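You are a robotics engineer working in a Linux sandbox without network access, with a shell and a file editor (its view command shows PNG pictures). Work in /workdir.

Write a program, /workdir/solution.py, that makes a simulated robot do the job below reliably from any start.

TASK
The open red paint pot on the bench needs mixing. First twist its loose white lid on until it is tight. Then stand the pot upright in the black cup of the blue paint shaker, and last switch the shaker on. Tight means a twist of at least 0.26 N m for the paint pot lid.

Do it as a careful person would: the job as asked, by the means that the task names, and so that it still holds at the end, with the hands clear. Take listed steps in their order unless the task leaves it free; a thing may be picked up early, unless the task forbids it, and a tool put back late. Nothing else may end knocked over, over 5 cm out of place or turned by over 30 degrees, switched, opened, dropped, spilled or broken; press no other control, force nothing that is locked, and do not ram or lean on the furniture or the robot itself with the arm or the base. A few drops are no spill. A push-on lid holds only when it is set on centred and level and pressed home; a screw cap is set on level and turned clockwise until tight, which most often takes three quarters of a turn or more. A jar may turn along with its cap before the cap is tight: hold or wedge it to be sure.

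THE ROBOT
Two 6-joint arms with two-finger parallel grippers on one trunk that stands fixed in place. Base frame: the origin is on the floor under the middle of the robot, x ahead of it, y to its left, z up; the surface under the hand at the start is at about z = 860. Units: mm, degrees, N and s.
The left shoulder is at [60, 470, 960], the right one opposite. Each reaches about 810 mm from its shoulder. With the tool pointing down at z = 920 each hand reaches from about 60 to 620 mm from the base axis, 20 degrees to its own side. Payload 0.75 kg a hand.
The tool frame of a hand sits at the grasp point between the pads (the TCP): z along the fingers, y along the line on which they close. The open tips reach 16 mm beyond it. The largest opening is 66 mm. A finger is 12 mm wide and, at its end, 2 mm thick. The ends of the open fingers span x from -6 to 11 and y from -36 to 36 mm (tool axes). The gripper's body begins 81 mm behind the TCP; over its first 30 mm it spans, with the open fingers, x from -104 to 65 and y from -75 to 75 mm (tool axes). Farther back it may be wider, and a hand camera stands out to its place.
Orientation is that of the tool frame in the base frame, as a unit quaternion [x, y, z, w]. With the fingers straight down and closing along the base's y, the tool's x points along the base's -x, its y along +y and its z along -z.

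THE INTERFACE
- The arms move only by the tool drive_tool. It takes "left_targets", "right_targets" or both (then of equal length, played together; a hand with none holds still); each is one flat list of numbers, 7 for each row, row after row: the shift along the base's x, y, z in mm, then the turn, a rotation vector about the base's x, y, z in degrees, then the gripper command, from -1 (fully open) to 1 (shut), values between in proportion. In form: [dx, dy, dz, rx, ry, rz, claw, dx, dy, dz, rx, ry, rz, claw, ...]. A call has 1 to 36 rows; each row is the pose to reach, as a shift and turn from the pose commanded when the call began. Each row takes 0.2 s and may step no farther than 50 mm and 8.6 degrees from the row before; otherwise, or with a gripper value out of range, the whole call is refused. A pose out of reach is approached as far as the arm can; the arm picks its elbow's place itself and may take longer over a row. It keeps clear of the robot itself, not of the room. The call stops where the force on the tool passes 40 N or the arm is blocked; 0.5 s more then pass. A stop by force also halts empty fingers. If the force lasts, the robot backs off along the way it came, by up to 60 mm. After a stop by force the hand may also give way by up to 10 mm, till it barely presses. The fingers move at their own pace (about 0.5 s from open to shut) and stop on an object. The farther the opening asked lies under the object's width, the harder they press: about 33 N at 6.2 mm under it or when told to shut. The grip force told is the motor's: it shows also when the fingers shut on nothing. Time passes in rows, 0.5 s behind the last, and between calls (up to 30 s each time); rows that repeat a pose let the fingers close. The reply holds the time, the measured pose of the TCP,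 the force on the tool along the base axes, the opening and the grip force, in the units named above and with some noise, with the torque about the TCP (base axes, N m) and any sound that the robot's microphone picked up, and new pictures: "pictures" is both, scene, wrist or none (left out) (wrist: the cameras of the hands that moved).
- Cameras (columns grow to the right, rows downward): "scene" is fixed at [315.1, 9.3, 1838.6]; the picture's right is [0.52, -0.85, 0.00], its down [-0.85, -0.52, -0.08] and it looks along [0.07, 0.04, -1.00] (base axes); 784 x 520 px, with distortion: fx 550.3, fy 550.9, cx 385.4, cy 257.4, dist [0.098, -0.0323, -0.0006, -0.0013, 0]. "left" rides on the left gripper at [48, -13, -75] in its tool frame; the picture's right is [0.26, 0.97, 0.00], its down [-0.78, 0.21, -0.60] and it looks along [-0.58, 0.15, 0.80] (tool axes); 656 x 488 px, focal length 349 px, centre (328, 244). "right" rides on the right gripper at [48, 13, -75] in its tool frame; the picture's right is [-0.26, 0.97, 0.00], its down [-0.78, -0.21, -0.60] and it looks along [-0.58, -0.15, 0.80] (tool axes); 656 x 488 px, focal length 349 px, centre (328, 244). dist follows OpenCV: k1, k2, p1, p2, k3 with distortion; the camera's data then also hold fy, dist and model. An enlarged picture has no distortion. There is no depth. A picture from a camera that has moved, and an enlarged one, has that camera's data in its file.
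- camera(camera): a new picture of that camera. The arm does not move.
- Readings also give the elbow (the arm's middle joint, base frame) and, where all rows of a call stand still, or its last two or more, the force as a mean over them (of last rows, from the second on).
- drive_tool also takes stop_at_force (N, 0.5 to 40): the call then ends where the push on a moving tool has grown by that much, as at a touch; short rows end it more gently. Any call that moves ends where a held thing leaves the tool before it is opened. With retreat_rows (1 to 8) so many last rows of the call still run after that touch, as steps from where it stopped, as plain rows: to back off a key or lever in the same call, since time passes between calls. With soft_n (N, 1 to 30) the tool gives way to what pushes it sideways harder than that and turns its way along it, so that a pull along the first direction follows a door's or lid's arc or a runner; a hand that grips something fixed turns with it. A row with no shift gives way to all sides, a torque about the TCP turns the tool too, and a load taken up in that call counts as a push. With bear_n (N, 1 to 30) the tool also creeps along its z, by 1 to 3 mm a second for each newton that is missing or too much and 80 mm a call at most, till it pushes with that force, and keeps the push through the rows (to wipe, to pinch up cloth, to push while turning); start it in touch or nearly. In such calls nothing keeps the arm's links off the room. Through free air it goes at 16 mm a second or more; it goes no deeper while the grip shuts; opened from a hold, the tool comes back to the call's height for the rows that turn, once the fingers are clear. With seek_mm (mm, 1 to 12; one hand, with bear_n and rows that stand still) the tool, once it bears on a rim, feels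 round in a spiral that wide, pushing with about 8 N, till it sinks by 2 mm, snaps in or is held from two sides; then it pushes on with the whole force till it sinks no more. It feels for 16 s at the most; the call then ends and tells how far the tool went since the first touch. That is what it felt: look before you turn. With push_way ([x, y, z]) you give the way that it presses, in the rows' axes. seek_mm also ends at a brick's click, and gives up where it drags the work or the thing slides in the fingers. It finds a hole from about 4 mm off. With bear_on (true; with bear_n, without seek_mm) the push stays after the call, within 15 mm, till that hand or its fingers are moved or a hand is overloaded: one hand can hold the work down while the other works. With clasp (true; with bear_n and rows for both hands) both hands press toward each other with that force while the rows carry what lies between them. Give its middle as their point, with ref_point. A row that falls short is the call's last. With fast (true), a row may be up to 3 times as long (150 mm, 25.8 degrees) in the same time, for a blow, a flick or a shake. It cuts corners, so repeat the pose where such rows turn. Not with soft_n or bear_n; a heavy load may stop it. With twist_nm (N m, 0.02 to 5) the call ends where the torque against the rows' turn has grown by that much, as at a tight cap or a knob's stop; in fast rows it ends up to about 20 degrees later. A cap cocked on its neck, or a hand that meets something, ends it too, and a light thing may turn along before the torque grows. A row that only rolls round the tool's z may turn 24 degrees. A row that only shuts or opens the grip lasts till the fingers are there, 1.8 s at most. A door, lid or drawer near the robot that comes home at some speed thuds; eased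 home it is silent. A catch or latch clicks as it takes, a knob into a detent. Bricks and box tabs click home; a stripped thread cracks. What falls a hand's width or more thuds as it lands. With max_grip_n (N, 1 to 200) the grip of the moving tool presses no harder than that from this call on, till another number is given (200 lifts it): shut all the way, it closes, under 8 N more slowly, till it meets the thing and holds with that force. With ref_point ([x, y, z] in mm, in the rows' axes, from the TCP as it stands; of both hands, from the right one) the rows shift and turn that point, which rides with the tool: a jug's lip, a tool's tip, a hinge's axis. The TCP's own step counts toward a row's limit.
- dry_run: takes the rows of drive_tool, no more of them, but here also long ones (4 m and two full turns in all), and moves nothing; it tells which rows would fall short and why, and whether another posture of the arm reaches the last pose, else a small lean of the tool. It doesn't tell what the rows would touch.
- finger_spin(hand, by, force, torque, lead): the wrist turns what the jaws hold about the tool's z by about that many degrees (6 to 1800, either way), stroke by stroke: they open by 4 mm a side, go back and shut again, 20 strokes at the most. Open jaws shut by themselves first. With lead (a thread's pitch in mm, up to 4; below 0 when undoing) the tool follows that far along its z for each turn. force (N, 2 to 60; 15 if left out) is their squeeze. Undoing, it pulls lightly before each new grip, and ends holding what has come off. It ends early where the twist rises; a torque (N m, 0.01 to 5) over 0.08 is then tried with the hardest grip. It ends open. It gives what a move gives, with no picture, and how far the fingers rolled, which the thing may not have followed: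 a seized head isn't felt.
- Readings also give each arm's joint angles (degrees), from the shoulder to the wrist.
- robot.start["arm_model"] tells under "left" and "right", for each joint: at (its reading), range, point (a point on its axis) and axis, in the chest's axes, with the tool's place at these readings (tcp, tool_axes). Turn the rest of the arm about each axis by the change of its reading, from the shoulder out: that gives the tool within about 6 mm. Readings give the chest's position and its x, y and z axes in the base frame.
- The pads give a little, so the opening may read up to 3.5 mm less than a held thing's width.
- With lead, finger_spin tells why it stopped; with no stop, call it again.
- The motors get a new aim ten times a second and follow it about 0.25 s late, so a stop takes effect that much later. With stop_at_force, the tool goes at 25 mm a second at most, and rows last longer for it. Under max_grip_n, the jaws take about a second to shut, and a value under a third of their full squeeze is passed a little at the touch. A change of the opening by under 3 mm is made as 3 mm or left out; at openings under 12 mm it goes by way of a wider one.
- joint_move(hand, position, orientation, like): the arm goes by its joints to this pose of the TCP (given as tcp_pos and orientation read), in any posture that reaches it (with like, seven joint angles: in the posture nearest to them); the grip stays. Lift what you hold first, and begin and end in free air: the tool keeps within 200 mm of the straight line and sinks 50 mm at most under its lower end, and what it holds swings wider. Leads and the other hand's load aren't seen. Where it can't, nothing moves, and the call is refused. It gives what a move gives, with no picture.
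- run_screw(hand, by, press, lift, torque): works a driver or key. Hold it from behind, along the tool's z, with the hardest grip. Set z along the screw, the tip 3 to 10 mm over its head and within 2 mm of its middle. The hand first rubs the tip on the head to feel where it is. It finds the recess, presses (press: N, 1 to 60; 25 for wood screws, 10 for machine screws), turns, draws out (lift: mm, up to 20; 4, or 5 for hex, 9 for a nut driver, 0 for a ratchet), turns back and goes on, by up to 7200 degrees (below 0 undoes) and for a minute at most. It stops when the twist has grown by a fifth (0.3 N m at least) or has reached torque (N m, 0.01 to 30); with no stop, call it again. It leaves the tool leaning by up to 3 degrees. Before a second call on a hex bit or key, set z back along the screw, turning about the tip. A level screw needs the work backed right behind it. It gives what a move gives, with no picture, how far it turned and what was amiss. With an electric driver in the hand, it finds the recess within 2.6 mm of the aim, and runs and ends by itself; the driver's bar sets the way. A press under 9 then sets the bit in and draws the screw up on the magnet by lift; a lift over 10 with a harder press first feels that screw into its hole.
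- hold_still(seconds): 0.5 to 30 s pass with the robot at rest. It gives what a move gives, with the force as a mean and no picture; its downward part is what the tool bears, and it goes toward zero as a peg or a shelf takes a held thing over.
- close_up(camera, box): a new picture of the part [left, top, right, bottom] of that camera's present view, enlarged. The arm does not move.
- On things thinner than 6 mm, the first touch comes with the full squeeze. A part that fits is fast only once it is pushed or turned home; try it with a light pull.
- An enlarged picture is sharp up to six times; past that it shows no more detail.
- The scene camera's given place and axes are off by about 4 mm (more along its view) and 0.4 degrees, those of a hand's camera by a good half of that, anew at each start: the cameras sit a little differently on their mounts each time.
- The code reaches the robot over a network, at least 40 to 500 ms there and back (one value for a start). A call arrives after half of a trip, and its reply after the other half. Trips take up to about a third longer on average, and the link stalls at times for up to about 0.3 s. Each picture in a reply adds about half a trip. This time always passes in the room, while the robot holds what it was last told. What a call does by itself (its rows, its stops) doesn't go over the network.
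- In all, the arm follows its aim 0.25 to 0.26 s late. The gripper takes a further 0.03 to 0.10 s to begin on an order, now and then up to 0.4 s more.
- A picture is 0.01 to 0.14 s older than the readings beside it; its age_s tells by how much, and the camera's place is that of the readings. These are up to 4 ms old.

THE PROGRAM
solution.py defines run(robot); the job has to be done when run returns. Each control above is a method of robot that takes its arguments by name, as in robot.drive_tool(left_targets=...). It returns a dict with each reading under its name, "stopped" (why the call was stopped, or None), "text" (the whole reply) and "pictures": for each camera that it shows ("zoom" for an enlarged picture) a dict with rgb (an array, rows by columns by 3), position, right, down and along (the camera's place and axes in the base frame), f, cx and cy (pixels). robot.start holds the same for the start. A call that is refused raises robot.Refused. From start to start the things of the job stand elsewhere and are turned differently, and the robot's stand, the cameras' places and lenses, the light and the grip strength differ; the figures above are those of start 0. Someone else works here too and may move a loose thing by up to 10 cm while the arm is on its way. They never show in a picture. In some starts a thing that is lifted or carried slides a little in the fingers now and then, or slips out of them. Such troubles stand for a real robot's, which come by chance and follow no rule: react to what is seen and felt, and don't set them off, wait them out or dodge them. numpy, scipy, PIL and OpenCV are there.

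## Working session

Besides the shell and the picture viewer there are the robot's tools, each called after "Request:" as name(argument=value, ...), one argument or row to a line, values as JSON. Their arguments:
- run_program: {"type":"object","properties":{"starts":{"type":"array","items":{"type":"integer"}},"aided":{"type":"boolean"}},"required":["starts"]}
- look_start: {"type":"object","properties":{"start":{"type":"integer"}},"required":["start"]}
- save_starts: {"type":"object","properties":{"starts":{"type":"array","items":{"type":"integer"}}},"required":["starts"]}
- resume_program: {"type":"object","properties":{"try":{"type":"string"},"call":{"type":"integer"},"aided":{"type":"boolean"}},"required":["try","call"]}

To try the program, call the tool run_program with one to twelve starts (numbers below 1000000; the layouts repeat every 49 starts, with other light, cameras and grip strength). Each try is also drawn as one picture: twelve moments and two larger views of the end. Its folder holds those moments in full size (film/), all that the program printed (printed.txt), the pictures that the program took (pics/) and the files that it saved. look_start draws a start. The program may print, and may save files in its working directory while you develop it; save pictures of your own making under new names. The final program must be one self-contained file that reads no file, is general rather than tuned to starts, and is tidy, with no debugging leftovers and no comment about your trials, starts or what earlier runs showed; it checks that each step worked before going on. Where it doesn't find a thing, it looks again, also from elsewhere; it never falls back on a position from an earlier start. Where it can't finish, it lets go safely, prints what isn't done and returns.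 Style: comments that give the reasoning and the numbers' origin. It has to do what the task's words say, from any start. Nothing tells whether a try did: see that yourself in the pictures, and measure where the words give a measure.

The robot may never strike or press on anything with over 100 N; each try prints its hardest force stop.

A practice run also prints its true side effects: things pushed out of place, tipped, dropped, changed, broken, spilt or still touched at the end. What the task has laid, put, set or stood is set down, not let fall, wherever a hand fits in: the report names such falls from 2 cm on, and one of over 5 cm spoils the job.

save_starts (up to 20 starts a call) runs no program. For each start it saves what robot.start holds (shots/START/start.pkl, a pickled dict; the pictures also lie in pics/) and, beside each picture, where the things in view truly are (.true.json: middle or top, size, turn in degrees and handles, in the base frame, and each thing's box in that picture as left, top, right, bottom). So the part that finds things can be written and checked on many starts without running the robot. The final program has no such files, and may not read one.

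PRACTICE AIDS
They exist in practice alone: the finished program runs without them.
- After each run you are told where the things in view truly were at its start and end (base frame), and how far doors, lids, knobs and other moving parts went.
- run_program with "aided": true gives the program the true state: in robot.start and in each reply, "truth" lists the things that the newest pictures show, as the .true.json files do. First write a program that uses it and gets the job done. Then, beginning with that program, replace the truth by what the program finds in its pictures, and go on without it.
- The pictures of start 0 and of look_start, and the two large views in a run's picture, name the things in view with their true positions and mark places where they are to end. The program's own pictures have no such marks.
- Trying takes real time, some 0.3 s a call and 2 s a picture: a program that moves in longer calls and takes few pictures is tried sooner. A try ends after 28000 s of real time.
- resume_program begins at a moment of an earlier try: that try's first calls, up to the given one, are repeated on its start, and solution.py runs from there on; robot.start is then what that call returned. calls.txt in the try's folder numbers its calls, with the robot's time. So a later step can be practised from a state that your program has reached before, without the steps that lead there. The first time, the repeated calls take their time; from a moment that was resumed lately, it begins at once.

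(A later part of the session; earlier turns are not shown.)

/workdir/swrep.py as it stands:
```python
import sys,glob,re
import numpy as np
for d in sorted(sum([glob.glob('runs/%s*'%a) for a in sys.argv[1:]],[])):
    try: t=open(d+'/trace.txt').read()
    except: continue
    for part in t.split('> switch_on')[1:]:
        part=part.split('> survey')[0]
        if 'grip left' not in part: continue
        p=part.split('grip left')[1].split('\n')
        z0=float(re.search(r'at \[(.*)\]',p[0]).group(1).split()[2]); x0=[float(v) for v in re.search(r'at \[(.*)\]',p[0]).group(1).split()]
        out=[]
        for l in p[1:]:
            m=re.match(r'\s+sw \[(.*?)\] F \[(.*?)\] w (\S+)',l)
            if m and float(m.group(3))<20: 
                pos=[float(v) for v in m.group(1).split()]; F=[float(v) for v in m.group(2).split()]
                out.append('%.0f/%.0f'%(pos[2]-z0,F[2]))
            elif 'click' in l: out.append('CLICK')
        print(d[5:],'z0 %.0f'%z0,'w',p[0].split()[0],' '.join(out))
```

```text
truly, at the end (base frame, mm): paint pot middle [604.0, 36.0, 952.0], turned 168.0 degrees; paint shaker cup seat top [607.0, 34.0, 930.0], turned -93.0 degrees; paint shaker mode switch middle [527.0, 8.0, 899.0], turned to 39.9 degrees (shut 0.0, open 40.0); paint pot lid middle [365.0, -176.0, 903.0], turned -60.0 degrees; unpainted cat figure middle [350.0, -120.0, 892.0], turned -80.0 degrees; paint pot middle [365.0, -176.0, 882.0], turned -60.0 degrees; paint pot lid middle [430.0, -86.0, 903.0], turned -85.0 degrees; bench drill power switch middle [535.0, 520.0, 1094.0], turned to -0.0 degrees (shut 0.0, open 40.0); bench drill feed lever middle [552.0, 464.0, 1182.0], turned to -0.0 degrees (shut 0.0, open 60.0); paint pot middle [430.0, -86.0,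 882.0], turned -85.0 degrees; plinth middle [370.0, 450.0, 871.0], turned -90.0 degrees; plinth middle [370.0, 530.0, 871.0], turned -90.0 degrees; unpainted owl figure middle [380.0, 300.0, 894.0], turned -90.0 degrees; bench drill quill middle [580.0, 520.0, 1027.0], slid to 0.0 (shut 0.0, open 56.0); bench drill chuck middle [580.0, 520.0, 992.0], turned to -0.0 degrees (shut 0.0, open 360.0); filament spool middle [380.0, 685.0, 883.0], turned -40.0 degrees
truly, parts that move: paint shaker mode switch turns from 0 (shut) to 40 (open) degrees: -0 at the start, -0 to 39.9 on the way, 39.9 at the end; ultrasonic cleaner start key slides from 0 (shut) to 3 (open) mm: -0 at the start, -0 to -0 on the way, -0 at the end; paint shaker cup slides from 0 (shut) to 4 (open) mm: -0 at the start, -0 to 0.1 on the way, 0 at the end; spray booth turntable turns from 0 (shut) to 360 (open) degrees: 0 at the start, 0 to 0 on the way, 0 at the end; bench drill power switch turns from 0 (shut) to 40 (open) degrees: -0 at the start, -0 to -0 on the way, -0 at the end; bench drill quill slides from 0 (shut) to 56 (open) mm: 0 at the start, 0 to 0 on the way, 0 at the end; bench drill chuck turns from 0 (shut) to 360 (open) degrees: -0 at the start, -0 to -0 on the way, -0 at the end; paint shaker shaft slides from -3 (shut) to 3 (open) mm: 0 at the start, -1.8 to 2.8 on the way, -1.8 at the end
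Trouble: stopped in row 3 (left hand): the force on the tool passed its limit at 40 N (the readings are from after the stop); the commanded pose is now the measured one.
Done: the lid is tight, the pot stands in the cup and the shaker runs.

start 131: the program ran to its end; ended at 381 s after 250 calls; force stops 0; side effects: none; picture: runs/048_start131/film.png
truly, at the start (base frame, mm): paint pot middle [311.0, 390.0, 882.0], turned 54.0 degrees; paint shaker cup seat top [608.0, 80.0, 930.0], turned -90.0 degrees; paint shaker mode switch middle [530.0, 52.0, 887.0], turned to -0.0 degrees (shut 0.0, open 40.0); unpainted owl figure middle [380.0, 350.0, 894.0], turned -90.0 degrees; plinth middle [370.0, 500.0, 871.0], turned -90.0 degrees; bench drill feed lever middle [551.0, 514.0, 1182.0], turned to -0.0 degrees (shut 0.0, open 60.0); sponge middle [350.0, -530.0, 876.0]; bench drill power switch middle [535.0, 570.0, 1094.0], turned to -0.0 degrees (shut 0.0, open 40.0); spray booth fan switch middle [435.0, -445.0, 896.0], turned to -0.0 degrees (shut 0.0, open 40.0); plinth middle [370.0, 580.0, 871.0], turned -90.0 degrees; paint pot lid middle [450.0, 250.0, 866.0], turned 180.0 degrees; paint pot lid middle [430.0, 185.0, 903.0], turned -85.0 degrees; bench drill quill middle [580.0, 570.0, 1027.0], slid to 0.0 (shut 0.0, open 56.0); bench drill chuck middle [580.0, 570.0, 992.0], turned to -0.0 degrees (shut 0.0, open 360.0); paint pot middle [430.0, 185.0, 882.0], turned -85.0 degrees; bench drill bit middle [580.0, 570.0, 962.0], slid to -0.0 (shut 0.0, open 14.0)
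truly, at the end (base frame, mm): paint pot middle [607.0, 76.0, 952.0], turned -158.0 degrees; paint shaker cup seat top [608.0, 79.0, 930.0], turned -90.0 degrees; paint shaker mode switch middle [529.0, 53.0, 899.0], turned to 39.8 degrees (shut 0.0, open 40.0); unpainted cat figure middle [350.0, -70.0, 892.0], turned -80.0 degrees; bench drill feed lever middle [551.0, 514.0, 1182.0], turned to -0.0 degrees (shut 0.0, open 60.0); bench drill power switch middle [535.0, 570.0, 1094.0], turned to -0.0 degrees (shut 0.0, open 40.0); unpainted owl figure middle [380.0, 350.0, 894.0], turned -90.0 degrees; plinth middle [370.0, 500.0, 871.0], turned -90.0 degrees; plinth middle [370.0, 580.0, 871.0], turned -90.0 degrees; spray booth fan switch middle [435.0, -445.0, 896.0], turned to -0.0 degrees (shut 0.0, open 40.0); bench drill quill middle [580.0, 570.0, 1027.0], slid to 0.0 (shut 0.0, open 56.0); paint pot lid middle [365.0, 95.0, 903.0], turned -60.0 degrees; paint pot middle [365.0, 95.0, 882.0], turned -60.0 degrees; bench drill chuck middle [580.0, 570.0, 992.0], turned to -0.0 degrees (shut 0.0, open 360.0); sponge middle [350.0, -530.0, 876.0]; filament spool middle [380.0, 735.0, 883.0], turned -40.0 degrees
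truly, parts that move: paint shaker mode switch turns from 0 (shut) to 40 (open) degrees: -0 at the start, -0 to 39.8 on the way, 39.8 at the end; bench drill feed lever turns from 0 (shut) to 60 (open) degrees: -0 at the start, -0 to -0 on the way, -0 at the end; bench drill power switch turns from 0 (shut) to 40 (open) degrees: -0 at the start, -0 to -0 on the way, -0 at the end; spray booth fan switch turns from 0 (shut) to 40 (open) degrees: -0 at the start, -0 to -0 on the way, -0 at the end; bench drill quill slides from 0 (shut) to 56 (open) mm: 0 at the start, 0 to 0 on the way, 0 at the end; bench drill chuck turns from 0 (shut) to 360 (open) degrees: -0 at the start, -0 to -0 on the way, -0 at the end; bench drill bit slides from 0 (shut) to 14 (open) mm: -0 at the start, -0 to -0 on the way, -0 at the end; paint shaker cup slides from 0 (shut) to 4 (open) mm: -0 at the start, -0 to 0.2 on the way, 0.1 at the end
Done: the lid is tight, the pot stands in the cup and the shaker runs.

start 132: the program ran to its end; ended at 363 s after 245 calls; force stops 0; side effects: none; picture: runs/048_start132/film.png
truly, at the start (base frame, mm): paint pot middle [317.0, 255.0, 882.0], turned -40.0 degrees; paint shaker cup seat top [608.0, 30.0, 930.0], turned -90.0 degrees; paint shaker mode switch middle [530.0, 2.0, 887.0], turned to -0.0 degrees (shut 0.0, open 40.0); unpainted owl figure middle [380.0, 300.0, 894.0], turned -90.0 degrees; spray booth fan switch middle [435.0, -495.0, 896.0], turned to -0.0 degrees (shut 0.0, open 40.0); bench drill feed lever middle [551.0, 464.0, 1182.0], turned to -0.0 degrees (shut 0.0, open 60.0); sponge middle [350.0, -580.0, 876.0]; paint pot lid middle [430.0, 125.0, 903.0], turned -85.0 degrees; paint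 pot lid middle [450.0, 200.0, 866.0], turned 180.0 degrees; plinth middle [370.0, 450.0, 871.0], turned -90.0 degrees; bench drill power switch middle [535.0, 520.0, 1094.0], turned to -0.0 degrees (shut 0.0, open 40.0); paint pot middle [430.0, 125.0, 882.0], turned -85.0 degrees; ultrasonic cleaner start key middle [546.0, 195.0, 902.0], slid to -0.0 (shut 0.0, open 3.0); paint pot lid middle [365.0, 35.0, 903.0], turned -60.0 degrees; paint pot middle [365.0, 35.0, 882.0], turned -60.0 degrees; plinth middle [370.0, 530.0, 871.0], turned -90.0 degrees
truly, at the end (base frame, mm): paint pot middle [606.0, 29.0, 952.0], turned 143.0 degrees; paint shaker cup seat top [608.0, 32.0, 930.0], turned -90.0 degrees; paint shaker mode switch middle [530.0, 2.0, 899.0], turned to 39.9 degrees (shut 0.0, open 40.0); unpainted cat figure middle [350.0, -120.0, 892.0], turned -80.0 degrees; bench drill power switch middle [535.0, 520.0, 1094.0], turned to -0.0 degrees (shut 0.0, open 40.0); bench drill feed lever middle [551.0, 464.0, 1182.0], turned to -0.0 degrees (shut 0.0, open 60.0); paint pot lid middle [365.0, 35.0, 903.0], turned -60.0 degrees; plinth middle [370.0, 450.0, 871.0], turned -90.0 degrees; paint pot middle [365.0, 35.0, 882.0], turned -60.0 degrees; plinth middle [370.0, 530.0, 871.0], turned -90.0 degrees; unpainted owl figure middle [380.0, 300.0, 894.0], turned -90.0 degrees; bench drill quill middle [580.0, 520.0, 1027.0], slid to 0.0 (shut 0.0, open 56.0); filament spool middle [380.0, 685.0, 883.0], turned -40.0 degrees; bench drill chuck middle [580.0, 520.0, 992.0], turned to -0.0 degrees (shut 0.0, open 360.0); paint pot lid middle [430.0, 125.0, 903.0], turned -85.0 degrees; paint pot lid middle [606.0, 29.0, 973.0], turned 102.0 degrees
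truly, parts that move: paint shaker mode switch turns from 0 (shut) to 40 (open) degrees: -0 at the start, -0 to 40 on the way, 39.9 at the end; spray booth fan switch turns from 0 (shut) to 40 (open) degrees: -0 at the start, -0 to -0 on the way, -0 at the end; bench drill feed lever turns from 0 (shut) to 60 (open) degrees: -0 at the start, -0 to -0 on the way, -0 at the end; bench drill power switch turns from 0 (shut) to 40 (open) degrees: -0 at the start, -0 to -0 on the way, -0 at the end; ultrasonic cleaner start key slides from 0 (shut) to 3 (open) mm: -0 at the start, -0 to -0 on the way, -0 at the end; bench drill quill slides from 0 (shut) to 56 (open) mm: 0 at the start, 0 to 0 on the way, 0 at the end; bench drill chuck turns from 0 (shut) to 360 (open) degrees: -0 at the start, -0 to -0 on the way, -0 at the end; bench drill bit slides from 0 (shut) to 14 (open) mm: -0 at the start, -0 to -0 on the way, -0 at the end
Done: the lid is tight, the pot stands in the cup and the shaker runs.

start 133: the program ran to its end; ended at 320 s after 230 calls; force stops 0; side effects: none; picture: runs/048_start133/film.png
truly, at the start (base frame, mm): paint pot middle [317.0, 188.0, 882.0], turned -134.0 degrees; paint shaker cup seat top [608.0, 30.0, 930.0], turned -90.0 degrees; paint shaker mode switch middle [530.0, 2.0, 887.0], turned to -0.0 degrees (shut 0.0, open 40.0); unpainted owl figure middle [380.0, 300.0, 894.0], turned -90.0 degrees; paint pot lid middle [450.0, 200.0, 866.0], turned 180.0 degrees; spray booth fan switch middle [435.0, -495.0, 896.0], turned to -0.0 degrees (shut 0.0, open 40.0); plinth middle [370.0, 450.0, 871.0], turned -90.0 degrees; bench drill feed lever middle [551.0, 464.0, 1182.0], turned to -0.0 degrees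 (shut 0.0, open 60.0); sponge middle [350.0, -580.0, 876.0]; ultrasonic cleaner start key middle [546.0, 195.0, 902.0], slid to -0.0 (shut 0.0, open 3.0); bench drill power switch middle [535.0, 520.0, 1094.0], turned to -0.0 degrees (shut 0.0, open 40.0); paint pot lid middle [430.0, 39.0, 903.0], turned -85.0 degrees; paint pot middle [430.0, 39.0, 882.0], turned -85.0 degrees; plinth middle [370.0, 530.0, 871.0], turned -90.0 degrees; bench drill quill middle [580.0, 520.0, 1027.0], slid to 0.0 (shut 0.0, open 56.0); bench drill chuck middle [580.0, 520.0, 992.0], turned to -0.0 degrees (shut 0.0, open 360.0)
truly, at the end (base frame, mm): paint pot middle [608.0, 31.0, 952.0], turned 57.0 degrees; paint shaker cup seat top [608.0, 33.0, 930.0], turned -90.0 degrees; paint shaker mode switch middle [529.0, 3.0, 899.0], turned to 39.7 degrees (shut 0.0, open 40.0); unpainted cat figure middle [350.0, -120.0, 892.0], turned -80.0 degrees; paint pot lid middle [365.0, -51.0, 903.0], turned -60.0 degrees; paint pot middle [365.0, -51.0, 882.0], turned -60.0 degrees; bench drill feed lever middle [551.0, 464.0, 1182.0], turned to -0.0 degrees (shut 0.0, open 60.0); bench drill power switch middle [535.0, 520.0, 1094.0], turned to -0.0 degrees (shut 0.0, open 40.0); plinth middle [370.0, 450.0, 871.0], turned -90.0 degrees; plinth middle [370.0, 530.0, 871.0], turned -90.0 degrees; unpainted owl figure middle [380.0, 300.0, 894.0], turned -90.0 degrees; paint pot lid middle [430.0, 39.0, 903.0], turned -85.0 degrees; bench drill quill middle [580.0, 520.0, 1027.0], slid to 0.0 (shut 0.0, open 56.0); paint pot middle [430.0, 39.0, 882.0], turned -85.0 degrees; spray booth turntable middle [560.0, -311.0, 880.0], turned to 0.0 degrees (shut 0.0, open 360.0); bench drill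 chuck middle [580.0, 520.0, 992.0], turned to -0.0 degrees (shut 0.0, open 360.0)
truly, parts that move: paint shaker mode switch turns from 0 (shut) to 40 (open) degrees: -0 at the start, -0 to 39.7 on the way, 39.7 at the end; spray booth fan switch turns from 0 (shut) to 40 (open) degrees: -0 at the start, -0 to -0 on the way, -0 at the end; bench drill feed lever turns from 0 (shut) to 60 (open) degrees: -0 at the start, -0 to -0 on the way, -0 at the end; ultrasonic cleaner start key slides from 0 (shut) to 3 (open) mm: -0 at the start, -0 to -0 on the way, -0 at the end; bench drill power switch turns from 0 (shut) to 40 (open) degrees: -0 at the start, -0 to -0 on the way, -0 at the end; bench drill quill slides from 0 (shut) to 56 (open) mm: 0 at the start, 0 to 0 on the way, 0 at the end; bench drill chuck turns from 0 (shut) to 360 (open) degrees: -0 at the start, -0 to -0 on the way, -0 at the end; bench drill bit slides from 0 (shut) to 14 (open) mm: -0 at the start, -0 to -0 on the way, -0 at the end
Done: the lid is tight, the pot stands in the cup and the shaker runs.

start 134: the program ran to its end; ended at 336 s after 222 calls; force stops 0; side effects: none; picture: runs/048_start134/film.png
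truly, at the start (base frame, mm): paint pot middle [317.0, 106.0, 882.0], turned -50.0 degrees; paint shaker cup seat top [608.0, 30.0, 930.0], turned -90.0 degrees; paint shaker mode switch middle [530.0, 2.0, 887.0], turned to -0.0 degrees (shut 0.0, open 40.0); paint pot lid middle [315.0, -10.0, 903.0], turned -60.0 degrees; paint pot lid middle [380.0, 80.0, 903.0], turned -85.0 degrees; unpainted cat figure middle [350.0, -120.0, 892.0], turned -80.0 degrees; paint pot middle [315.0, -10.0, 882.0], turned -60.0 degrees; unpainted owl figure middle [380.0, 300.0, 894.0], turned -90.0 degrees; paint pot middle [380.0, 80.0, 882.0], turned -85.0 degrees; paint pot lid middle [450.0, 200.0, 866.0], turned 180.0 degrees; ultrasonic cleaner start key middle [546.0, 195.0, 902.0], slid to -0.0 (shut 0.0, open 3.0); plinth middle [370.0, 450.0, 871.0], turned -90.0 degrees; paint shaker cup middle [608.0, 30.0, 933.0], slid to -0.0 (shut 0.0, open 4.0); bench drill feed lever middle [552.0, 464.0, 1182.0], turned to -0.0 degrees (shut 0.0, open 60.0); paint shaker middle [600.0, 30.0, 890.0], turned -90.0 degrees; cleaner tank middle [665.0, 250.0, 955.0], turned 180.0 degrees
truly, at the end (base frame, mm): paint pot middle [608.0, 25.0, 952.0], turned 143.0 degrees; paint shaker cup seat top [608.0, 28.0, 930.0], turned -91.0 degrees; paint shaker mode switch middle [529.0, 3.0, 899.0], turned to 39.9 degrees (shut 0.0, open 40.0); unpainted cat figure middle [350.0, -120.0, 892.0], turned -80.0 degrees; paint pot lid middle [315.0, -10.0, 903.0], turned -60.0 degrees; bench drill power switch middle [535.0, 520.0, 1094.0], turned to -0.0 degrees (shut 0.0, open 40.0); bench drill feed lever middle [552.0, 464.0, 1182.0], turned to -0.0 degrees (shut 0.0, open 60.0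); paint pot middle [315.0, -10.0, 882.0], turned -60.0 degrees; plinth middle [370.0, 450.0, 871.0], turned -90.0 degrees; plinth middle [370.0, 530.0, 871.0], turned -90.0 degrees; unpainted owl figure middle [380.0, 300.0, 894.0], turned -90.0 degrees; paint pot lid middle [380.0, 80.0, 903.0], turned -85.0 degrees; bench drill quill middle [580.0, 520.0, 1027.0], slid to 0.0 (shut 0.0, open 56.0); paint pot middle [380.0, 80.0, 882.0], turned -85.0 degrees; bench drill chuck middle [580.0, 520.0, 992.0], turned to -0.0 degrees (shut 0.0, open 360.0); filament spool middle [380.0, 685.0, 883.0], turned -40.0 degrees
truly, parts that move: paint shaker mode switch turns from 0 (shut) to 40 (open) degrees: -0 at the start, -0 to 40 on the way, 39.9 at the end; ultrasonic cleaner start key slides from 0 (shut) to 3 (open) mm: -0 at the start, -0 to -0 on the way, -0 at the end; paint shaker cup slides from 0 (shut) to 4 (open) mm: -0 at the start, -0 to 0.5 on the way, 0 at the end; bench drill feed lever turns from 0 (shut) to 60 (open) degrees: -0 at the start, -0 to -0 on the way, -0 at the end; spray booth fan switch turns from 0 (shut) to 40 (open) degrees: -0 at the start, -0 to -0 on the way, -0 at the end; bench drill quill slides from 0 (shut) to 56 (open) mm: 0 at the start, 0 to 0 on the way, 0 at the end; bench drill chuck turns from 0 (shut) to 360 (open) degrees: -0 at the start, -0 to -0 on the way, -0 at the end; bench drill bit slides from 0 (shut) to 14 (open) mm: -0 at the start, -0 to -0 on the way, -0 at the end
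Done: the lid is tight, the pot stands in the cup and the shaker runs.

start 172: the program ran to its end; ended at 345 s after 239 calls; force stops 0; side effects: none; picture: runs/048_start172/film.png
truly, at the start (base frame, mm): paint pot middle [503.0, 133.0, 882.0], turned -18.0 degrees; paint shaker cup seat top [658.0, 30.0, 930.0], turned -90.0 degrees; paint shaker mode switch middle [580.0, 2.0, 887.0], turned to -0.0 degrees (shut 0.0, open 40.0); paint pot lid middle [415.0, -58.0, 903.0], turned -60.0 degrees; unpainted cat figure middle [400.0, -120.0, 892.0], turned -80.0 degrees; paint pot middle [415.0, -58.0, 882.0], turned -60.0 degrees; unpainted owl figure middle [430.0, 300.0, 894.0], turned -90.0 degrees; paint pot lid middle [480.0, 32.0, 903.0], turned -85.0 degrees; paint pot lid middle [500.0, 200.0, 866.0], turned 180.0 degrees; paint pot middle [480.0, 32.0, 882.0], turned -85.0 degrees; plinth middle [420.0, 450.0, 871.0], turned -90.0 degrees; ultrasonic cleaner start key middle [596.0, 195.0, 902.0], slid to -0.0 (shut 0.0, open 3.0); plinth middle [420.0, 530.0, 871.0], turned -90.0 degrees; paint shaker cup middle [658.0, 30.0, 933.0], slid to -0.0 (shut 0.0, open 4.0); paint shaker middle [650.0, 30.0, 890.0], turned -90.0 degrees
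truly, at the end (base frame, mm): paint pot middle [657.0, 34.0, 952.0], turned 14.0 degrees; paint shaker cup seat top [658.0, 32.0, 930.0], turned -91.0 degrees; paint shaker mode switch middle [579.0, 3.0, 899.0], turned to 39.9 degrees (shut 0.0, open 40.0); unpainted cat figure middle [400.0, -120.0, 892.0], turned -80.0 degrees; paint pot lid middle [415.0, -58.0, 903.0], turned -60.0 degrees; paint pot middle [415.0, -58.0, 882.0], turned -60.0 degrees; bench drill power switch middle [585.0, 520.0, 1094.0], turned to -0.0 degrees (shut 0.0, open 40.0); plinth middle [420.0, 450.0, 871.0], turned -90.0 degrees; plinth middle [420.0, 530.0, 871.0], turned -90.0 degrees; paint pot lid middle [480.0, 32.0, 903.0], turned -85.0 degrees; paint pot middle [480.0, 32.0, 882.0], turned -85.0 degrees; unpainted owl figure middle [430.0, 300.0, 894.0], turned -90.0 degrees; filament spool middle [430.0, 685.0, 883.0], turned -40.0 degrees; bench drill quill middle [630.0, 520.0, 1027.0], slid to 0.0 (shut 0.0, open 56.0); bench drill chuck middle [630.0, 520.0, 992.0], turned to -0.0 degrees (shut 0.0, open 360.0); bench drill bit middle [630.0, 520.0, 962.0], slid to -0.0 (shut 0.0, open 14.0)
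truly, parts that move: paint shaker mode switch turns from 0 (shut) to 40 (open) degrees: -0 at the start, -0 to 39.9 on the way, 39.9 at the end; ultrasonic cleaner start key slides from 0 (shut) to 3 (open) mm: -0 at the start, -0 to -0 on the way, -0 at the end; paint shaker cup slides from 0 (shut) to 4 (open) mm: -0 at the start, -0 to 0.1 on the way, 0.1 at the end; bench drill quill slides from 0 (shut) to 56 (open) mm: 0 at the start, 0 to 0 on the way, 0 at the end; bench drill chuck turns from 0 (shut) to 360 (open) degrees: -0 at the start, -0 to -0 on the way, -0 at the end; bench drill bit slides from 0 (shut) to 14 (open) mm: -0 at the start, -0 to -0 on the way, -0 at the end; spray booth turntable turns from 0 (shut) to 360 (open) degrees: 0 at the start, 0 to 0 on the way, 0 at the end; paint shaker shaft slides from -3 (shut) to 3 (open) mm: 0 at the start, -3 to 3 on the way, 1.2 at the end
Done: the lid is tight, the pot stands in the cup and the shaker runs.
```

```bash
cd /workdir && python3 rep.py 048_start130 | tail -60; python3 swrep.py 048 | tail -40
```

```text
== 048_start130
SURVEY0 
 PICK15 sink6.2/14 touch0.6 gl28.4 START_40 sink5.6/23 lookl(0.41_3.8)_STALE mouth=0.25 
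 TO_MEE72 HOLD_B76 gr29.5 T[.07 .04 .02] REGRIP90 sink0.7/9 gl28.4 T[.11 .13 .03 -.03 .11 .09 .12 .14 .11 .15 .25 .27 .39 .03 .05 .03] REGRIP126 sink0.5/10 gl28.4 T[.37] REGRIP148 sink-0.8/9 gl28.4 
 STAND_166 cd-1.5,-0.2 cd1.4,0.1 fd-0.6,-0.3 sink0.5/11 SURVEY188 cd-0.,0.2 SWITCH207 gl10.1 ['stopped in row 3 (left hand): the force on the tool passed its limit ['heard: click'] 
 !! Trouble: stopped in row 3 (left hand): the force on the tool passed its limit at 40 N (the readings are fro SURVEY226 
 !! Done: the lid is tight, the pot stands in the cup and the shaker runs.
048_start124 z0 891 w 12.1 1/-3 3/-8 6/-9 11/-5 CLICK 13/-10
048_start125 z0 894 w 12.6 0/-5 1/-7 3/-9 5/-9 9/-9 CLICK 15/-10
048_start126 z0 894 w 12.5 1/0 2/-5 4/-8 8/-9 CLICK 18/-6
048_start127 z0 893 w 11.3 1/-1 2/-8 5/-8 8/-10 CLICK 12/-11
048_start128 z0 892 w 11.6 1/-6 7/-6 CLICK 12/-8
048_start129 z0 892 w 12.3 1/-5 2/-4 4/-7 8/-8 CLICK 16/-9
048_start130 z0 891 w 10.1 0/-7 2/-9 7/-10 10/-9 18/0 CLICK
048_start131 z0 895 w 11.6 3/-6 5/-6 8/-7 11/-8 CLICK 17/-7
048_start132 z0 894 w 11.8 2/-4 6/-5 10/-6 15/-6 CLICK
048_start133 z0 897 w 11.6 0/-2 3/-8 9/-6 CLICK 17/-7
048_start134 z0 895 w 11.9 1/-3 4/-8 7/-4 9/-9 15/-6 CLICK
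048_start172 z0 891 w 12.2 1/-1 1/-6 4/-7 6/-10 CLICK 12/-6
```

```bash
cd /workdir && cat b.sh && wc -l src/* && cat src/a_head.py src/b_hand.py
```

```text
#!/bin/bash
cd /workdir; ./build.sh src/a_head.py src/b_hand.py src/c_round.py src/d_cell.py src/e_job.py "$@"
  252 src/a_head.py
  301 src/b_hand.py
  162 src/c_round.py
   44 src/d_cell.py
  495 src/e_job.py
   36 src/x_cell.py
    5 src/x_exp.py
   18 src/x_round.py
   26 src/x_sw.py
   82 src/z_debug.py
   29 src/z_fault.py
   25 src/z_seton.py
 1475 total
"""Screws the lid onto the red paint pot, stands the pot in the shaker's cup and switches the shaker on.

The left hand sets the lid on the pot and gives it a first turn, so that the pot hangs from it.
In the air the right hand holds the pot while the left one twists the lid tight. The left hand
then stands the pot in the cup and lifts the shaker's paddle to RUN.

The lid fits within 1.4 mm, but the arms' readings are off by far more. So every hand camera
picture is laid over the bench's wood grain, as the fixed camera sees it, to learn where the hand
truly is. Each round of `run` looks at the bench afresh and does what is still wanting.
Units: mm, degrees, N and N m, in the base frame unless another is named.
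"""

import cv2
import numpy as np
from scipy.ndimage import map_coordinates
from scipy.optimize import minimize
from scipy.spatial.transform import Rotation

BENCH = 860.0                    # height of the bench top (task sheet)
UP = np.array([0.0, 0.0, 1.0])
WORK_X, WORK_Y = (260, 800), (-260, 520)    # the part of the bench that is searched and mapped
TIP = 16.0                       # the fingertips reach this far past the TCP (task sheet)
OPEN = 66.0                      # largest opening (task sheet)


class Trouble(Exception):
    """A step can't be done or didn't work."""


def turn(rotvec_deg):
    return Rotation.from_rotvec(np.radians(rotvec_deg)).as_matrix()


def turn_of(matrix):
    return np.degrees(Rotation.from_matrix(matrix).as_rotvec())


def unit(v):
    return v / np.linalg.norm(v, axis=-1, keepdims=True)


def righted(axes, direction, goal=UP):
    """The axes, turned the shortest way so that their own `direction` points toward `goal`."""
    return Rotation.align_vectors([goal], [axes @ direction])[0].as_matrix() @ axes


def attitude(heading, pitch=90.0, roll=0.0):
    """Tool axes with the fingers pointing toward `heading`, `pitch` degrees under the horizontal.

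    At roll 0 the hand's camera is below (or behind) the fingers, at roll 180 above them.
    """
    return turn([0, 0, heading]) @ turn([0, pitch - 90, 0]) @ np.diag([-1.0, 1, -1]) @ turn([0, 0, roll])


def blur(image, sigma):
    return cv2.GaussianBlur(image, (0, 0), sigma)


def pixels(image, uv):
    return map_coordinates(image, [uv[..., 1], uv[..., 0]], order=1, mode="nearest")


def lattice(*axes):
    return np.stack(np.meshgrid(*axes, indexing="ij"), -1)


def climb(score, start, step):
    """The local maximum of `score` near `start`."""
    simplex = start + np.vstack([np.zeros(len(start)), np.eye(len(start)) * step])
    options = dict(initial_simplex=simplex, xatol=0.02, fatol=1e-4)
    return minimize(lambda x: -score(x), start, method="Nelder-Mead", options=options).x


# --------------------------------------------------------------------------------------------
# Pictures
# --------------------------------------------------------------------------------------------

class Picture:
    """One picture with the camera's pose; `axes` has the rows right, down and along."""

    def __init__(self, data):
        self.rgb = data["rgb"].astype(np.float32)
        self.position = np.array(data["position"], float)
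        u, _, vt = np.linalg.svd(np.array([data["right"], data["down"], data["along"]], float))
        self.axes = u @ vt
        self.focal = np.array([data["f"], data.get("fy", data["f"])], float)
        self.centre = np.array([data["cx"], data["cy"]], float)
        self.dist = data.get("dist")
        self.size = np.array(self.rgb.shape[1::-1])
        # Colour is taken as log ratios, which shadow and exposure leave nearly alone.
        logs = np.log(blur(self.rgb, 0.8) + 4)
        self.warm = logs[..., 0] - logs[..., 2]
        self.red = np.clip(logs[..., 0] - logs[..., 1], 0, 1.2)
        self.light = np.log(self.rgb @ np.float32([0.6, 0.4, 0]) + 4)
        # Wood is orange: red over green over blue. What is far greyer than most of it isn't wood.
        orange = (self.warm > 0.3) & (self.red > 0.1) & (self.red < 0.65 * self.warm) & (logs[..., 0] > 3.75)
        self.wood_warmth = float(np.median(self.warm[orange])) if orange.sum() > 500 else 0.9
        self.wood = orange & (self.warm > 0.55 * self.wood_warmth)
        self.inner_wood = cv2.erode(self.wood.astype(np.uint8), np.ones((5, 5)))
        self.grey = -np.clip(np.abs(self.warm) / self.wood_warmth, 0, 1.1)
        self.blue = np.clip(-self.warm, 0, 0.6)
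        # Red paint has far more red than green and about as much blue as green; wood and yellow haven't.
        self.paint = np.minimum(self.red, 2 * self.red - self.warm)

    def moved(self, shift, rotation):
        other = object.__new__(Picture)
        other.__dict__.update(self.__dict__, position=self.position + shift, axes=self.axes @ rotation.T)
        return other

    def _distort(self, xy):
        k1, k2, p1, p2, k3 = self.dist
        x, y = xy[..., 0], xy[..., 1]
        r = np.minimum(x * x + y * y, 2.0)      # the lens polynomial holds only near the picture
        scale = 1 + r * (k1 + r * (k2 + r * k3))
        return np.stack([x * scale + 2 * p1 * x * y + p2 * (r + 2 * x * x),
                         y * scale + 2 * p2 * x * y + p1 * (r + 2 * y * y)], -1)

    def project(self, points):
        d = (np.asarray(points, float) - self.position) @ self.axes.T
        xy = d[..., :2] / np.maximum(d[..., 2:], 1.0)
        return self.centre + self.focal * (xy if self.dist is None else self._distort(xy))

    def shows(self, points, margin=0):
        uv = self.project(points)
        return ((uv >= margin) & (uv <= self.size - 1 - margin)).all(-1)

    def drape(self, image, points, smooth=True):
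        """The values of `image` at a grid of points in the room; 0 outside the picture."""
        uv = np.clip(self.project(points), -9, 2000).astype(np.float32)
        return cv2.remap(image, uv[..., 0], uv[..., 1], cv2.INTER_LINEAR if smooth else cv2.INTER_NEAREST)

    def edge_steps(self, image, points, ahead, gap):
        """How much `image` rises across an outline, from `gap` pixels on its right to its left."""
        uv = self.project(points)
        along = unit(self.project(ahead) - uv + 1e-9)
        side = np.stack([along[..., 1], -along[..., 0]], -1) * gap
        return pixels(image, uv + side) - pixels(image, uv - side)


# --------------------------------------------------------------------------------------------
# The wood grain as a ruler
# --------------------------------------------------------------------------------------------

class BenchMap:
    """A plan of the bench's grain, made by the fixed camera.

    The hands truly lie up to 6 degrees and several mm from their readings. Laying a hand's
    picture over this plan gives that camera's true pose, in the frame of the fixed camera.
    """

    # mm per cell: the two blurs (mm) whose difference keeps the grain and drops the shading
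    LEVELS = {3: (3, 12), 2: (2, 7), 1: (1, 4)}
    # What is known of a hand camera's pose beforehand: 6 mm and 3.5 degrees (task sheet).
    PRIOR = np.diag(1 / np.array([6.0] * 3 + [0.06] * 3) ** 2)

    def __init__(self, pictures):
        points = lattice(np.arange(*WORK_X), np.arange(*WORK_Y), [BENCH])[:, :, 0]
        total = np.zeros(points.shape[:2], np.float32)
        weights = total.copy()
        for picture in pictures:
            light, seen, footprint = self._sample(picture, points, 1)
            inside = cv2.distanceTransform(seen.astype(np.uint8), cv2.DIST_L2, 3)
            weight = np.minimum(inside, 20) / footprint.astype(np.float32) ** 4     # sharpest wins
            total += light * weight
            weights += weight
        known = cv2.erode((weights > 0).astype(np.uint8), np.ones((3, 3))) > 0
        self.levels = {}
        for cell, (fine, wide) in self.LEVELS.items():
            grain = self._grain(total / (weights + 1e-9), weights > 0, fine, wide)
            self.levels[cell] = points[::cell, ::cell], grain[::cell, ::cell], known[::cell, ::cell]

    @staticmethod
    def _sample(picture, points, cell):
        d = points - picture.position
        reach = np.linalg.norm(d, axis=-1)
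        facing = np.clip(d @ picture.axes[2] / reach, 0.05, 1)
        footprint = reach ** 2 / np.abs(d[..., 2]) / picture.focal[0] * facing ** 1.5   # mm per pixel
        seen = picture.drape(picture.inner_wood, points, smooth=False) > 0
        shrink = cell / np.median(footprint[seen]) if seen.any() else 1
        light = blur(picture.light, 0.45 * shrink) if shrink > 1.3 else picture.light
        return picture.drape(light, points), seen, footprint

    @staticmethod
    def _grain(light, seen, fine, wide):
        mask = seen.astype(np.float32)

        def mean(image, sigma):
            return blur(image * mask, sigma) / (blur(mask, sigma) + 1e-4)
        band = mean(light, fine) - mean(light, wide)
        return mask * band / np.sqrt(mean(band * band, 1.2 * wide) + 0.008 ** 2)

    def _view(self, picture, cell, window=np.s_[:, :]):
        light, seen, footprint = self._sample(picture, self.levels[cell][0][window], cell)
        seen &= footprint < max(1.1 * cell, 1.6)
        fine, wide = self.LEVELS[cell]
        return self._grain(light, seen, fine / cell, wide / cell), seen

    def _guesses(self, picture, cells=25):
        """Rough poses, best first, from sliding the view over the plan at several yaws."""
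        points, grain, known = self.levels[3]
        found = []
        for yaw in range(-12, 13, 3):
            turned = picture.moved(0, turn([0, 0, yaw]))
            view, seen = self._view(turned, 3)
            if seen.sum() < 200:
                continue
            match, overlap = (cv2.matchTemplate(np.pad(np.float32(a), cells), np.float32(b), cv2.TM_CCORR)
                              for a, b in ((grain * known, view), (known, seen)))
            match /= np.sqrt(np.maximum(overlap, 0) + 100)
            slide = 3.0 * (np.array(np.unravel_index(match.argmax(), match.shape)) - cells)
            ray = points[seen].mean(0) - picture.position
            tilt = np.cross(unit(ray), unit(ray + np.append(slide, 0)))
            found.append((match.max(), turned.moved(0, turn(np.degrees(tilt)))))
        return [guess for _, guess in sorted(found, key=lambda f: -f[0])]

    def _refine(self, picture, prior, cell):
        """Gauss-Newton on the camera's six freedoms: picture, agreement and its spread in mm."""
        rows, columns = np.nonzero(self._view(picture, 3)[1] & self.levels[3][2])
        if len(rows) < 150:
            return picture, 0.0, np.inf
        window = tuple(slice(max(0, 3 * k.min() - 15) // cell, (3 * k.max() + 15) // cell) for k in (rows, columns))
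        points, grain, known = (layer[window] for layer in self.levels[cell])
        for _ in range(8):
            view, seen = self._view(picture, cell, window)
            use = known & (cv2.erode(seen.astype(np.uint8), np.ones((3, 3))) > 0)
            if use.sum() < 100:
                return picture, 0.0, np.inf
            # Patches that don't correlate (shadows of the arms, things that stand up) count little.
            both, plan, own = (blur(a * use, 5 / cell + 1)[use] for a in (grain * view, grain ** 2, view ** 2))
            agreement = both / np.sqrt(plan * own + 1e-6)
            miss = (view - grain)[use]
            weight = np.clip(agreement + 0.1, 0.05, 1) ** 3 / (1 + miss ** 2) * cell ** 2 / 30
            gx, gy = (g[use] for g in np.gradient((grain + view) / 2, cell))
            ray = points[use] - picture.position
            push = np.stack([gx, gy, -(gx * ray[:, 0] + gy * ray[:, 1]) / ray[:, 2]], 1)
            jacobian = np.hstack([push, np.cross(ray, push)])
            normal = (jacobian.T * weight) @ jacobian + self.PRIOR
            off = np.append(picture.position - prior.position, np.radians(turn_of(picture.axes.T @ prior.axes)))
            step = 1.3 * np.linalg.solve(normal, jacobian.T @ (weight * miss) - self.PRIOR @ off)
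            picture = picture.moved(step[:3], turn(np.degrees(step[3:])))
            if np.abs(step[:3]).max() < 0.08 * cell and np.abs(step[3:]).max() < 5e-4 * cell:
                break
        return picture, float(agreement.mean()), float(np.sqrt(np.diag(np.linalg.inv(normal))[:3].max()))

    def locate(self, picture):
        """The picture with its true pose, or None if it shows too little grain that fits."""
        best = max((self._refine(start, picture, 3) for start in [picture] + self._guesses(picture)[:3]),
                   key=lambda result: result[1])
        for cell in (2, 1):
            best = self._refine(best[0], picture, cell)
        # A right fit agrees by 0.5 or more and a chance fit by about 0.25.
        return best[0] if best[1] > 0.42 and best[2] < 2.5 else None


# --------------------------------------------------------------------------------------------
# The hands
# --------------------------------------------------------------------------------------------

class Arm:
    """Kinematics from robot.start["arm_model"]; the third of its seven joints is fixed."""

    def __init__(self, model, chest, chest_axes):
        frame = np.array(chest_axes, float).T
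        self.zero = np.array(model["at"], float)
        self.limits = np.array(model["range"], float)
        self.points = chest + np.array(model["point"]) @ frame.T
        self.axes = np.array(model["axis"]) @ frame.T
        self.tcp = chest + frame @ model["tcp"]
        self.tool = frame @ Rotation.from_matrix(np.array(model["tool_axes"]).T).as_matrix()
        self.shoulder = self.points[1]

    def forward(self, joints):
        """TCP, tool axes, and the tool's motion (mm and degrees) per degree of each joint."""
        rotation, shift, points, axes = np.eye(3), np.zeros(3), [], []
        for point, axis, angle in zip(self.points, self.axes, joints - self.zero):
            points.append(rotation @ point + shift)
            axes.append(rotation @ axis)
            rotation = rotation @ turn(axis * angle)
            shift = points[-1] - rotation @ point
        tcp = rotation @ self.tcp + shift
        jacobian = np.hstack([np.radians(np.cross(axes, tcp - points)), axes]).T
        return tcp, rotation @ self.tool, jacobian

    def inverse(self, position, axes, joints):
        """The joints, near the given ones, that come closest to a pose, and the miss in mm."""
        scale = np.array([1, 1, 1, 3.5, 3.5, 3.5])      # mm per degree at 200 mm, the hand's length
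        for _ in range(60):
            tcp, tool, jacobian = self.forward(joints)
            miss = scale * np.append(position - tcp, turn_of(axes @ tool.T))
            if np.linalg.norm(miss) < 0.05:
                break
            jacobian = jacobian * scale[:, None]
            step = np.linalg.solve(jacobian.T @ jacobian + 0.02 * np.eye(7), jacobian.T @ miss)
            joints = np.clip(joints + step / max(1, np.abs(step).max() / 12), *self.limits.T)
        return joints, np.linalg.norm(miss)

    def heading(self, position):
        d = position[:2] - self.shoulder[:2]
        return np.degrees(np.arctan2(d[1], d[0]))

    def distance(self, position):
        return np.linalg.norm(position[:2] - self.shoulder[:2])


def finger_outline(width):
    """Points on the outline of both fingertips in the tool frame, each with one a bit farther on.

    A tip's end spans x from -1 to 9.5 mm; the two edges that run back from it were triangulated.
    """
    points, ahead = [], []
    for side in (-1, 1):
        near, far = np.array([[9.5, side * width / 2, TIP], [-1.0, side * width / 2, TIP]])
        corners = [near + [2.1, side * 9.6, -15], near, far, far + [-5.3, side * 1.3, -15]][::-side]
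        for a, b in zip(corners, corners[1:]):
            share = np.linspace(0.15, 0.85, 8)[:, None]
            points.append(a + (b - a) * share)
            ahead.append(a + (b - a) * (share + 0.05))
    return np.vstack(points), np.vstack(ahead)


class Hand:
    """One arm, commanded by the true pose of its tool as far as that is known."""

    # Degrees by which each joint trails its command through friction; set a little low, so that
    # making up for it never overshoots.
    SLACK = np.array([0.10, 0.70, 0.0, 0.33, 0.08, 0.10, 0.15])
    # Degrees by which each joint's zero may be off (the wrist makes the task sheet's 2 to 6), and
    # the mm and degrees of a hand's error that the zeros don't explain.
    ZEROS = np.diag(np.array([1.0, 1, 0, 1, 2.5, 2.5, 2.5]) ** 2)
    UNEXPLAINED = np.diag(np.array([5.0, 5, 3, 0.5, 0.5, 0.5]) ** 2)

    def __init__(self, cell, side):
        start = cell.robot.start
        self.cell, self.side = cell, side
        self.arm = Arm(start["arm_model"][side], np.array(start["chest position"]), start["chest axes"])
        self.opening = OPEN                  # the opening that is asked for
        self.shift = np.zeros(3)             # true minus read position
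        self.tilt = np.eye(3)                # turn from the read to the true axes
        self.zeros = np.zeros(7)             # true minus read joint angles
        self.posture = self.joints           # the joints for which shift and tilt hold
        self.located = False                 # whether the last look showed where the hand is
        # The commanded axes. A hand that reads within its sag of upright was told to be upright.
        self.aim = self.read_pose[1]
        if np.linalg.norm(turn_of(self.aim @ attitude(0).T)) < 2:
            self.aim = attitude(0)
        self.mount = None                    # the camera's true place in the tool frame

    def reading(self, name):
        return np.array(self.cell.last[f"{self.side}_{name}"], float)

    @property
    def read_pose(self):
        return self.reading("tcp_pos"), Rotation.from_quat(self.reading("orientation")).as_matrix()

    @property
    def position(self):
        return self.read_pose[0] + self.shift

    @property
    def axes(self):
        return self.tilt @ self.read_pose[1]

    @property
    def joints(self):
        return self.reading("joint angles")

    @property
    def width(self):
        return float(self.reading("width"))

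    @property
    def holding(self):
        return self.opening == 0 and self.width > 20

    @property
    def upright(self):
        return self.axes[2, 2] < -0.988       # within 9 degrees

    @property
    def twist(self):
        """The torque, in N m, against a clockwise roll."""
        return float(-self.reading("wrist_torque") @ self.axes[:, 2])

    def solve(self, position, axes, joints=None):
        return self.arm.inverse(position - self.shift, self.tilt.T @ axes, self.joints if joints is None else joints)

    # ---- seeing

    def find_mount(self, picture):
        """Finds where the camera sits on its mount, from the dark fingertips in its picture."""
        tcp, axes = self.read_pose
        points, ahead = (p @ axes.T + tcp for p in finger_outline(self.width))

        def score(offset, image, gap):
            offset = (offset @ axes.T)[..., None, :]
            return np.tanh(1.5 * picture.edge_steps(image, points - offset, ahead - offset, gap)).mean(-1)
        logs = np.log(picture.rgb[..., 0] + 10)
        fine = np.arange(-9, 9.1, 0.75)      # the mount is off by some 2 mm, more along its view
        offsets = lattice(fine, fine, fine[::2]).reshape(-1, 3)
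        offset = offsets[score(offsets, blur(logs, 1.5), 2.5).argmax()]
        sharp = blur(picture.rgb[..., 0], 0.9) / 100
        offset = climb(lambda x: score(x, sharp, 0.8), offset, 0.7)
        self.mount = axes.T @ (picture.position - tcp) + offset

    def glance(self):
        """A picture with the camera's pose as far as it is known."""
        picture = Picture(self.cell.call("camera", camera=self.side)["pictures"][self.side])
        return picture.moved(self.position + self.axes @ self.mount - picture.position, self.tilt)

    def look(self):
        """A picture with the camera's true pose. Where it shows the bench, the hand learns from it."""
        picture = self.glance()
        fitted = self.cell.map.locate(picture)
        self.located = False
        if fitted is None:
            return picture
        change = fitted.axes.T @ picture.axes
        tilt = turn(turn_of(change @ self.tilt))      # rounding mustn't pile up
        shift = fitted.position - tilt @ self.read_pose[1] @ self.mount - self.read_pose[0]
        if np.abs(shift - self.shift).max() > 35 or np.linalg.norm(turn_of(change)) > 14:      # a false fit
            return picture
        self.shift, self.tilt, self.posture, self.located = shift, tilt, self.joints, True
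        jacobian = self.arm.forward(self.joints)[2]
        self.zeros = self.ZEROS @ jacobian.T @ np.linalg.solve(jacobian @ self.ZEROS @ jacobian.T + self.UNEXPLAINED,
                                                               np.append(shift, turn_of(tilt)))
        return fitted

    def foresee(self, joints):
        """Carries the hand's known error over to another posture, where it may differ by 40 mm."""
        change = (self.arm.forward(joints)[2] - self.arm.forward(self.posture)[2]) @ self.zeros
        self.shift, self.tilt, self.posture = self.shift + change[:3], turn(change[3:]) @ self.tilt, joints

    def touched(self, z):
        """Learns from the fingertips' touch at the height z how far they are from the camera.

        The pictures give the camera's direction from the tips well, but its distance only to 3 mm.
        """
        tips = self.position + finger_outline(self.width)[0] @ self.axes.T
        ray = self.axes @ (TIP * UP - self.mount)
        error = ray * (z - tips[:, 2].min()) / ray[2]
        self.mount, self.shift = self.mount - self.axes.T @ error, self.shift + error

    # ---- moving

    def drive(self, steps, **options):
        """Plays rows of shifts and turns with the present opening."""
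        claw = 1 - 2 * self.opening / OPEN
        rows = [float(value) for step in steps for value in (*step, claw)]
        stopped = self.cell.call("drive_tool", pictures="none", **{f"{self.side}_targets": rows}, **options)["stopped"]
        self.aim = turn(steps[-1][3:]) @ self.aim
        # Rows that stop or fall short leave the command where the hand is; sag and a press make 4 degrees.
        if stopped or np.linalg.norm(turn_of(self.aim @ self.read_pose[1].T)) > 6:
            self.aim = self.read_pose[1]
        if stopped:
            raise Trouble(stopped)

    def _slack(self, joints, change):
        return self.arm.forward(joints)[2] @ (self.SLACK * np.sign(change) * (np.abs(change) > 0.04))

    def move(self, position, axes=None, speed=35.0):
        """One straight move, `speed` mm a row.

        The rows lead each joint by its slack and give that back at the end, so that the joints
        are left unstrained and don't creep on.
        """
        axes = self.axes if axes is None else axes
        way = self.miss(position, axes)
        count = int(np.clip(np.ceil(max(np.linalg.norm(way[:3]) / speed, np.linalg.norm(way[3:]) / 7)), 1, 33))
        # The slack that counts is that of each joint's last way of turning.
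        joints = self.arm.inverse(*self.read_pose, self.joints)[0]
        for share in np.linspace(0, 1 - 1 / count, 1 + count // 3 + (count > 1))[1:]:
            joints = self.solve(self.position + share * way[:3], turn(share * way[3:]) @ self.axes, joints)[0]
        end = self.solve(position, axes, joints)[0]
        slack = self._slack(end, end - joints)
        self.foresee(end)
        way = self.miss(position, axes)
        # The tool sags from its command about the base's axes, whichever way it is turned.
        swing = self.aim @ self.axes.T @ way[3:]
        shares = np.append(np.arange(1, count + 1) / count, [1, 1, 1])
        leads = np.append(np.minimum(1, 3 * shares[:-1]), 0)
        self.drive([np.append(share * way[:3] + lead * slack[:3],
                              turn_of(turn(lead * slack[3:]) @ turn(share * swing)))
                    for share, lead in zip(shares, leads)])

    def hover(self, point, place, axes, height):
        """Brings a point of the tool over a place, tipped back by as much as `sink` tips it forward."""
        hinge = unit(np.cross(place - self.arm.shoulder, UP))
        tipped = turn(hinge * np.degrees(height / self.arm.distance(place))) @ axes
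        self.settle(place + height * UP - tipped @ point, tipped, across=2, height=3, speed=20)

    def sink(self, point, place, across=1.0):
        """Lowers a point of the tool to a place just below; gives the height left if it is stopped.

        The shoulder gives the drop, a third of a degree a step. Every move scatters by half a
        millimetre, so each step also steers sideways with the wrist, which sticks least.
        """
        # What the shoulder is told and doesn't do, presses; this many degrees make about 4.5 N.
        limit = self.arm.distance(place) / 480
        lead, owed, sunk, waits = self.SLACK[1], -1.3 * limit, 0.0, 0      # it sticks longest at first
        for _ in range(80):
            miss = place - self.position - self.axes @ point
            if miss[2] > -0.7 or owed > limit:
                break
            waits = waits + 1 if np.hypot(*miss[:2]) > across and waits < 2 and miss[2] > -18 else 0
            jacobian, change = self.arm.forward(self.joints)[2], np.zeros(7)
            change[1] = 0 if waits else min(0.33, (miss[2] - 0.5) / jacobian[2, 1])
            change[4:6] = np.linalg.solve(jacobian[:2, 4:6], 0.8 * miss[:2] - jacobian[:2, 1] * change[1])
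            slack = self._slack(self.joints, change * [0, 0, 0, 0, 1, 1, 0])
            step = jacobian @ change
            expected = self.position[2] + step[2]
            if not waits:
                step, lead = step + jacobian[:, 1] * lead, 0
            self.drive([(step + slack) * share for share in (0.5, 1, 1)] + [step])
            done = change[1] + (self.position[2] - expected) / jacobian[2, 1]
            sunk += done
            owed = 0 if done > 0.13 and sunk > 0.4 and not waits else owed + change[1] - done
        if not lead:
            self.swing(-self.SLACK[1] - max(owed, 0))
        return -miss[2]

    def swing(self, angle):
        """Tells the shoulder alone to go down by this angle."""
        step = self.arm.forward(self.joints)[2][:, 1] * angle
        self.drive([step / 2, step])

    def roll(self, angle, step=20.0, rest=1):
        """Turns the last joint alone, clockwise as seen from the wrist."""
        parts = int(np.ceil(abs(angle) / 170))          # a row's turn can't pass half a turn
        for _ in range(parts):
            count = int(np.ceil(abs(angle) / parts / step))
            shares = np.append(np.arange(1, count + 1) / count, np.ones(rest))
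            self.drive([np.append(np.zeros(3), share * angle / parts * self.aim[:, 2]) for share in shares])

    def wind(self, reading):
        """Rolls till the last joint has this reading; it falls in a clockwise turn."""
        self.roll(self.joints[6] - reading)

    def miss(self, position, axes):
        return np.append(position - self.position, turn_of(axes @ self.axes.T))

    def settle(self, position, axes, across=1.5, height=2.0, speed=35.0):
        """Moves, and corrects till the readings are within `across` and `height` mm of the aim."""
        for _ in range(8):
            miss = self.miss(position, axes)
            if np.hypot(*miss[:2]) < across and abs(miss[2]) < height and np.linalg.norm(miss[3:]) < 1:
                return
            self.move(position, axes, speed)
        if np.linalg.norm(self.miss(position, axes)) > 6:
            raise Trouble(f"the {self.side} hand doesn't get to its place")

    def grip(self, opening, **options):
        self.opening = opening
        self.drive([np.zeros(6)] * 2, **options)
```

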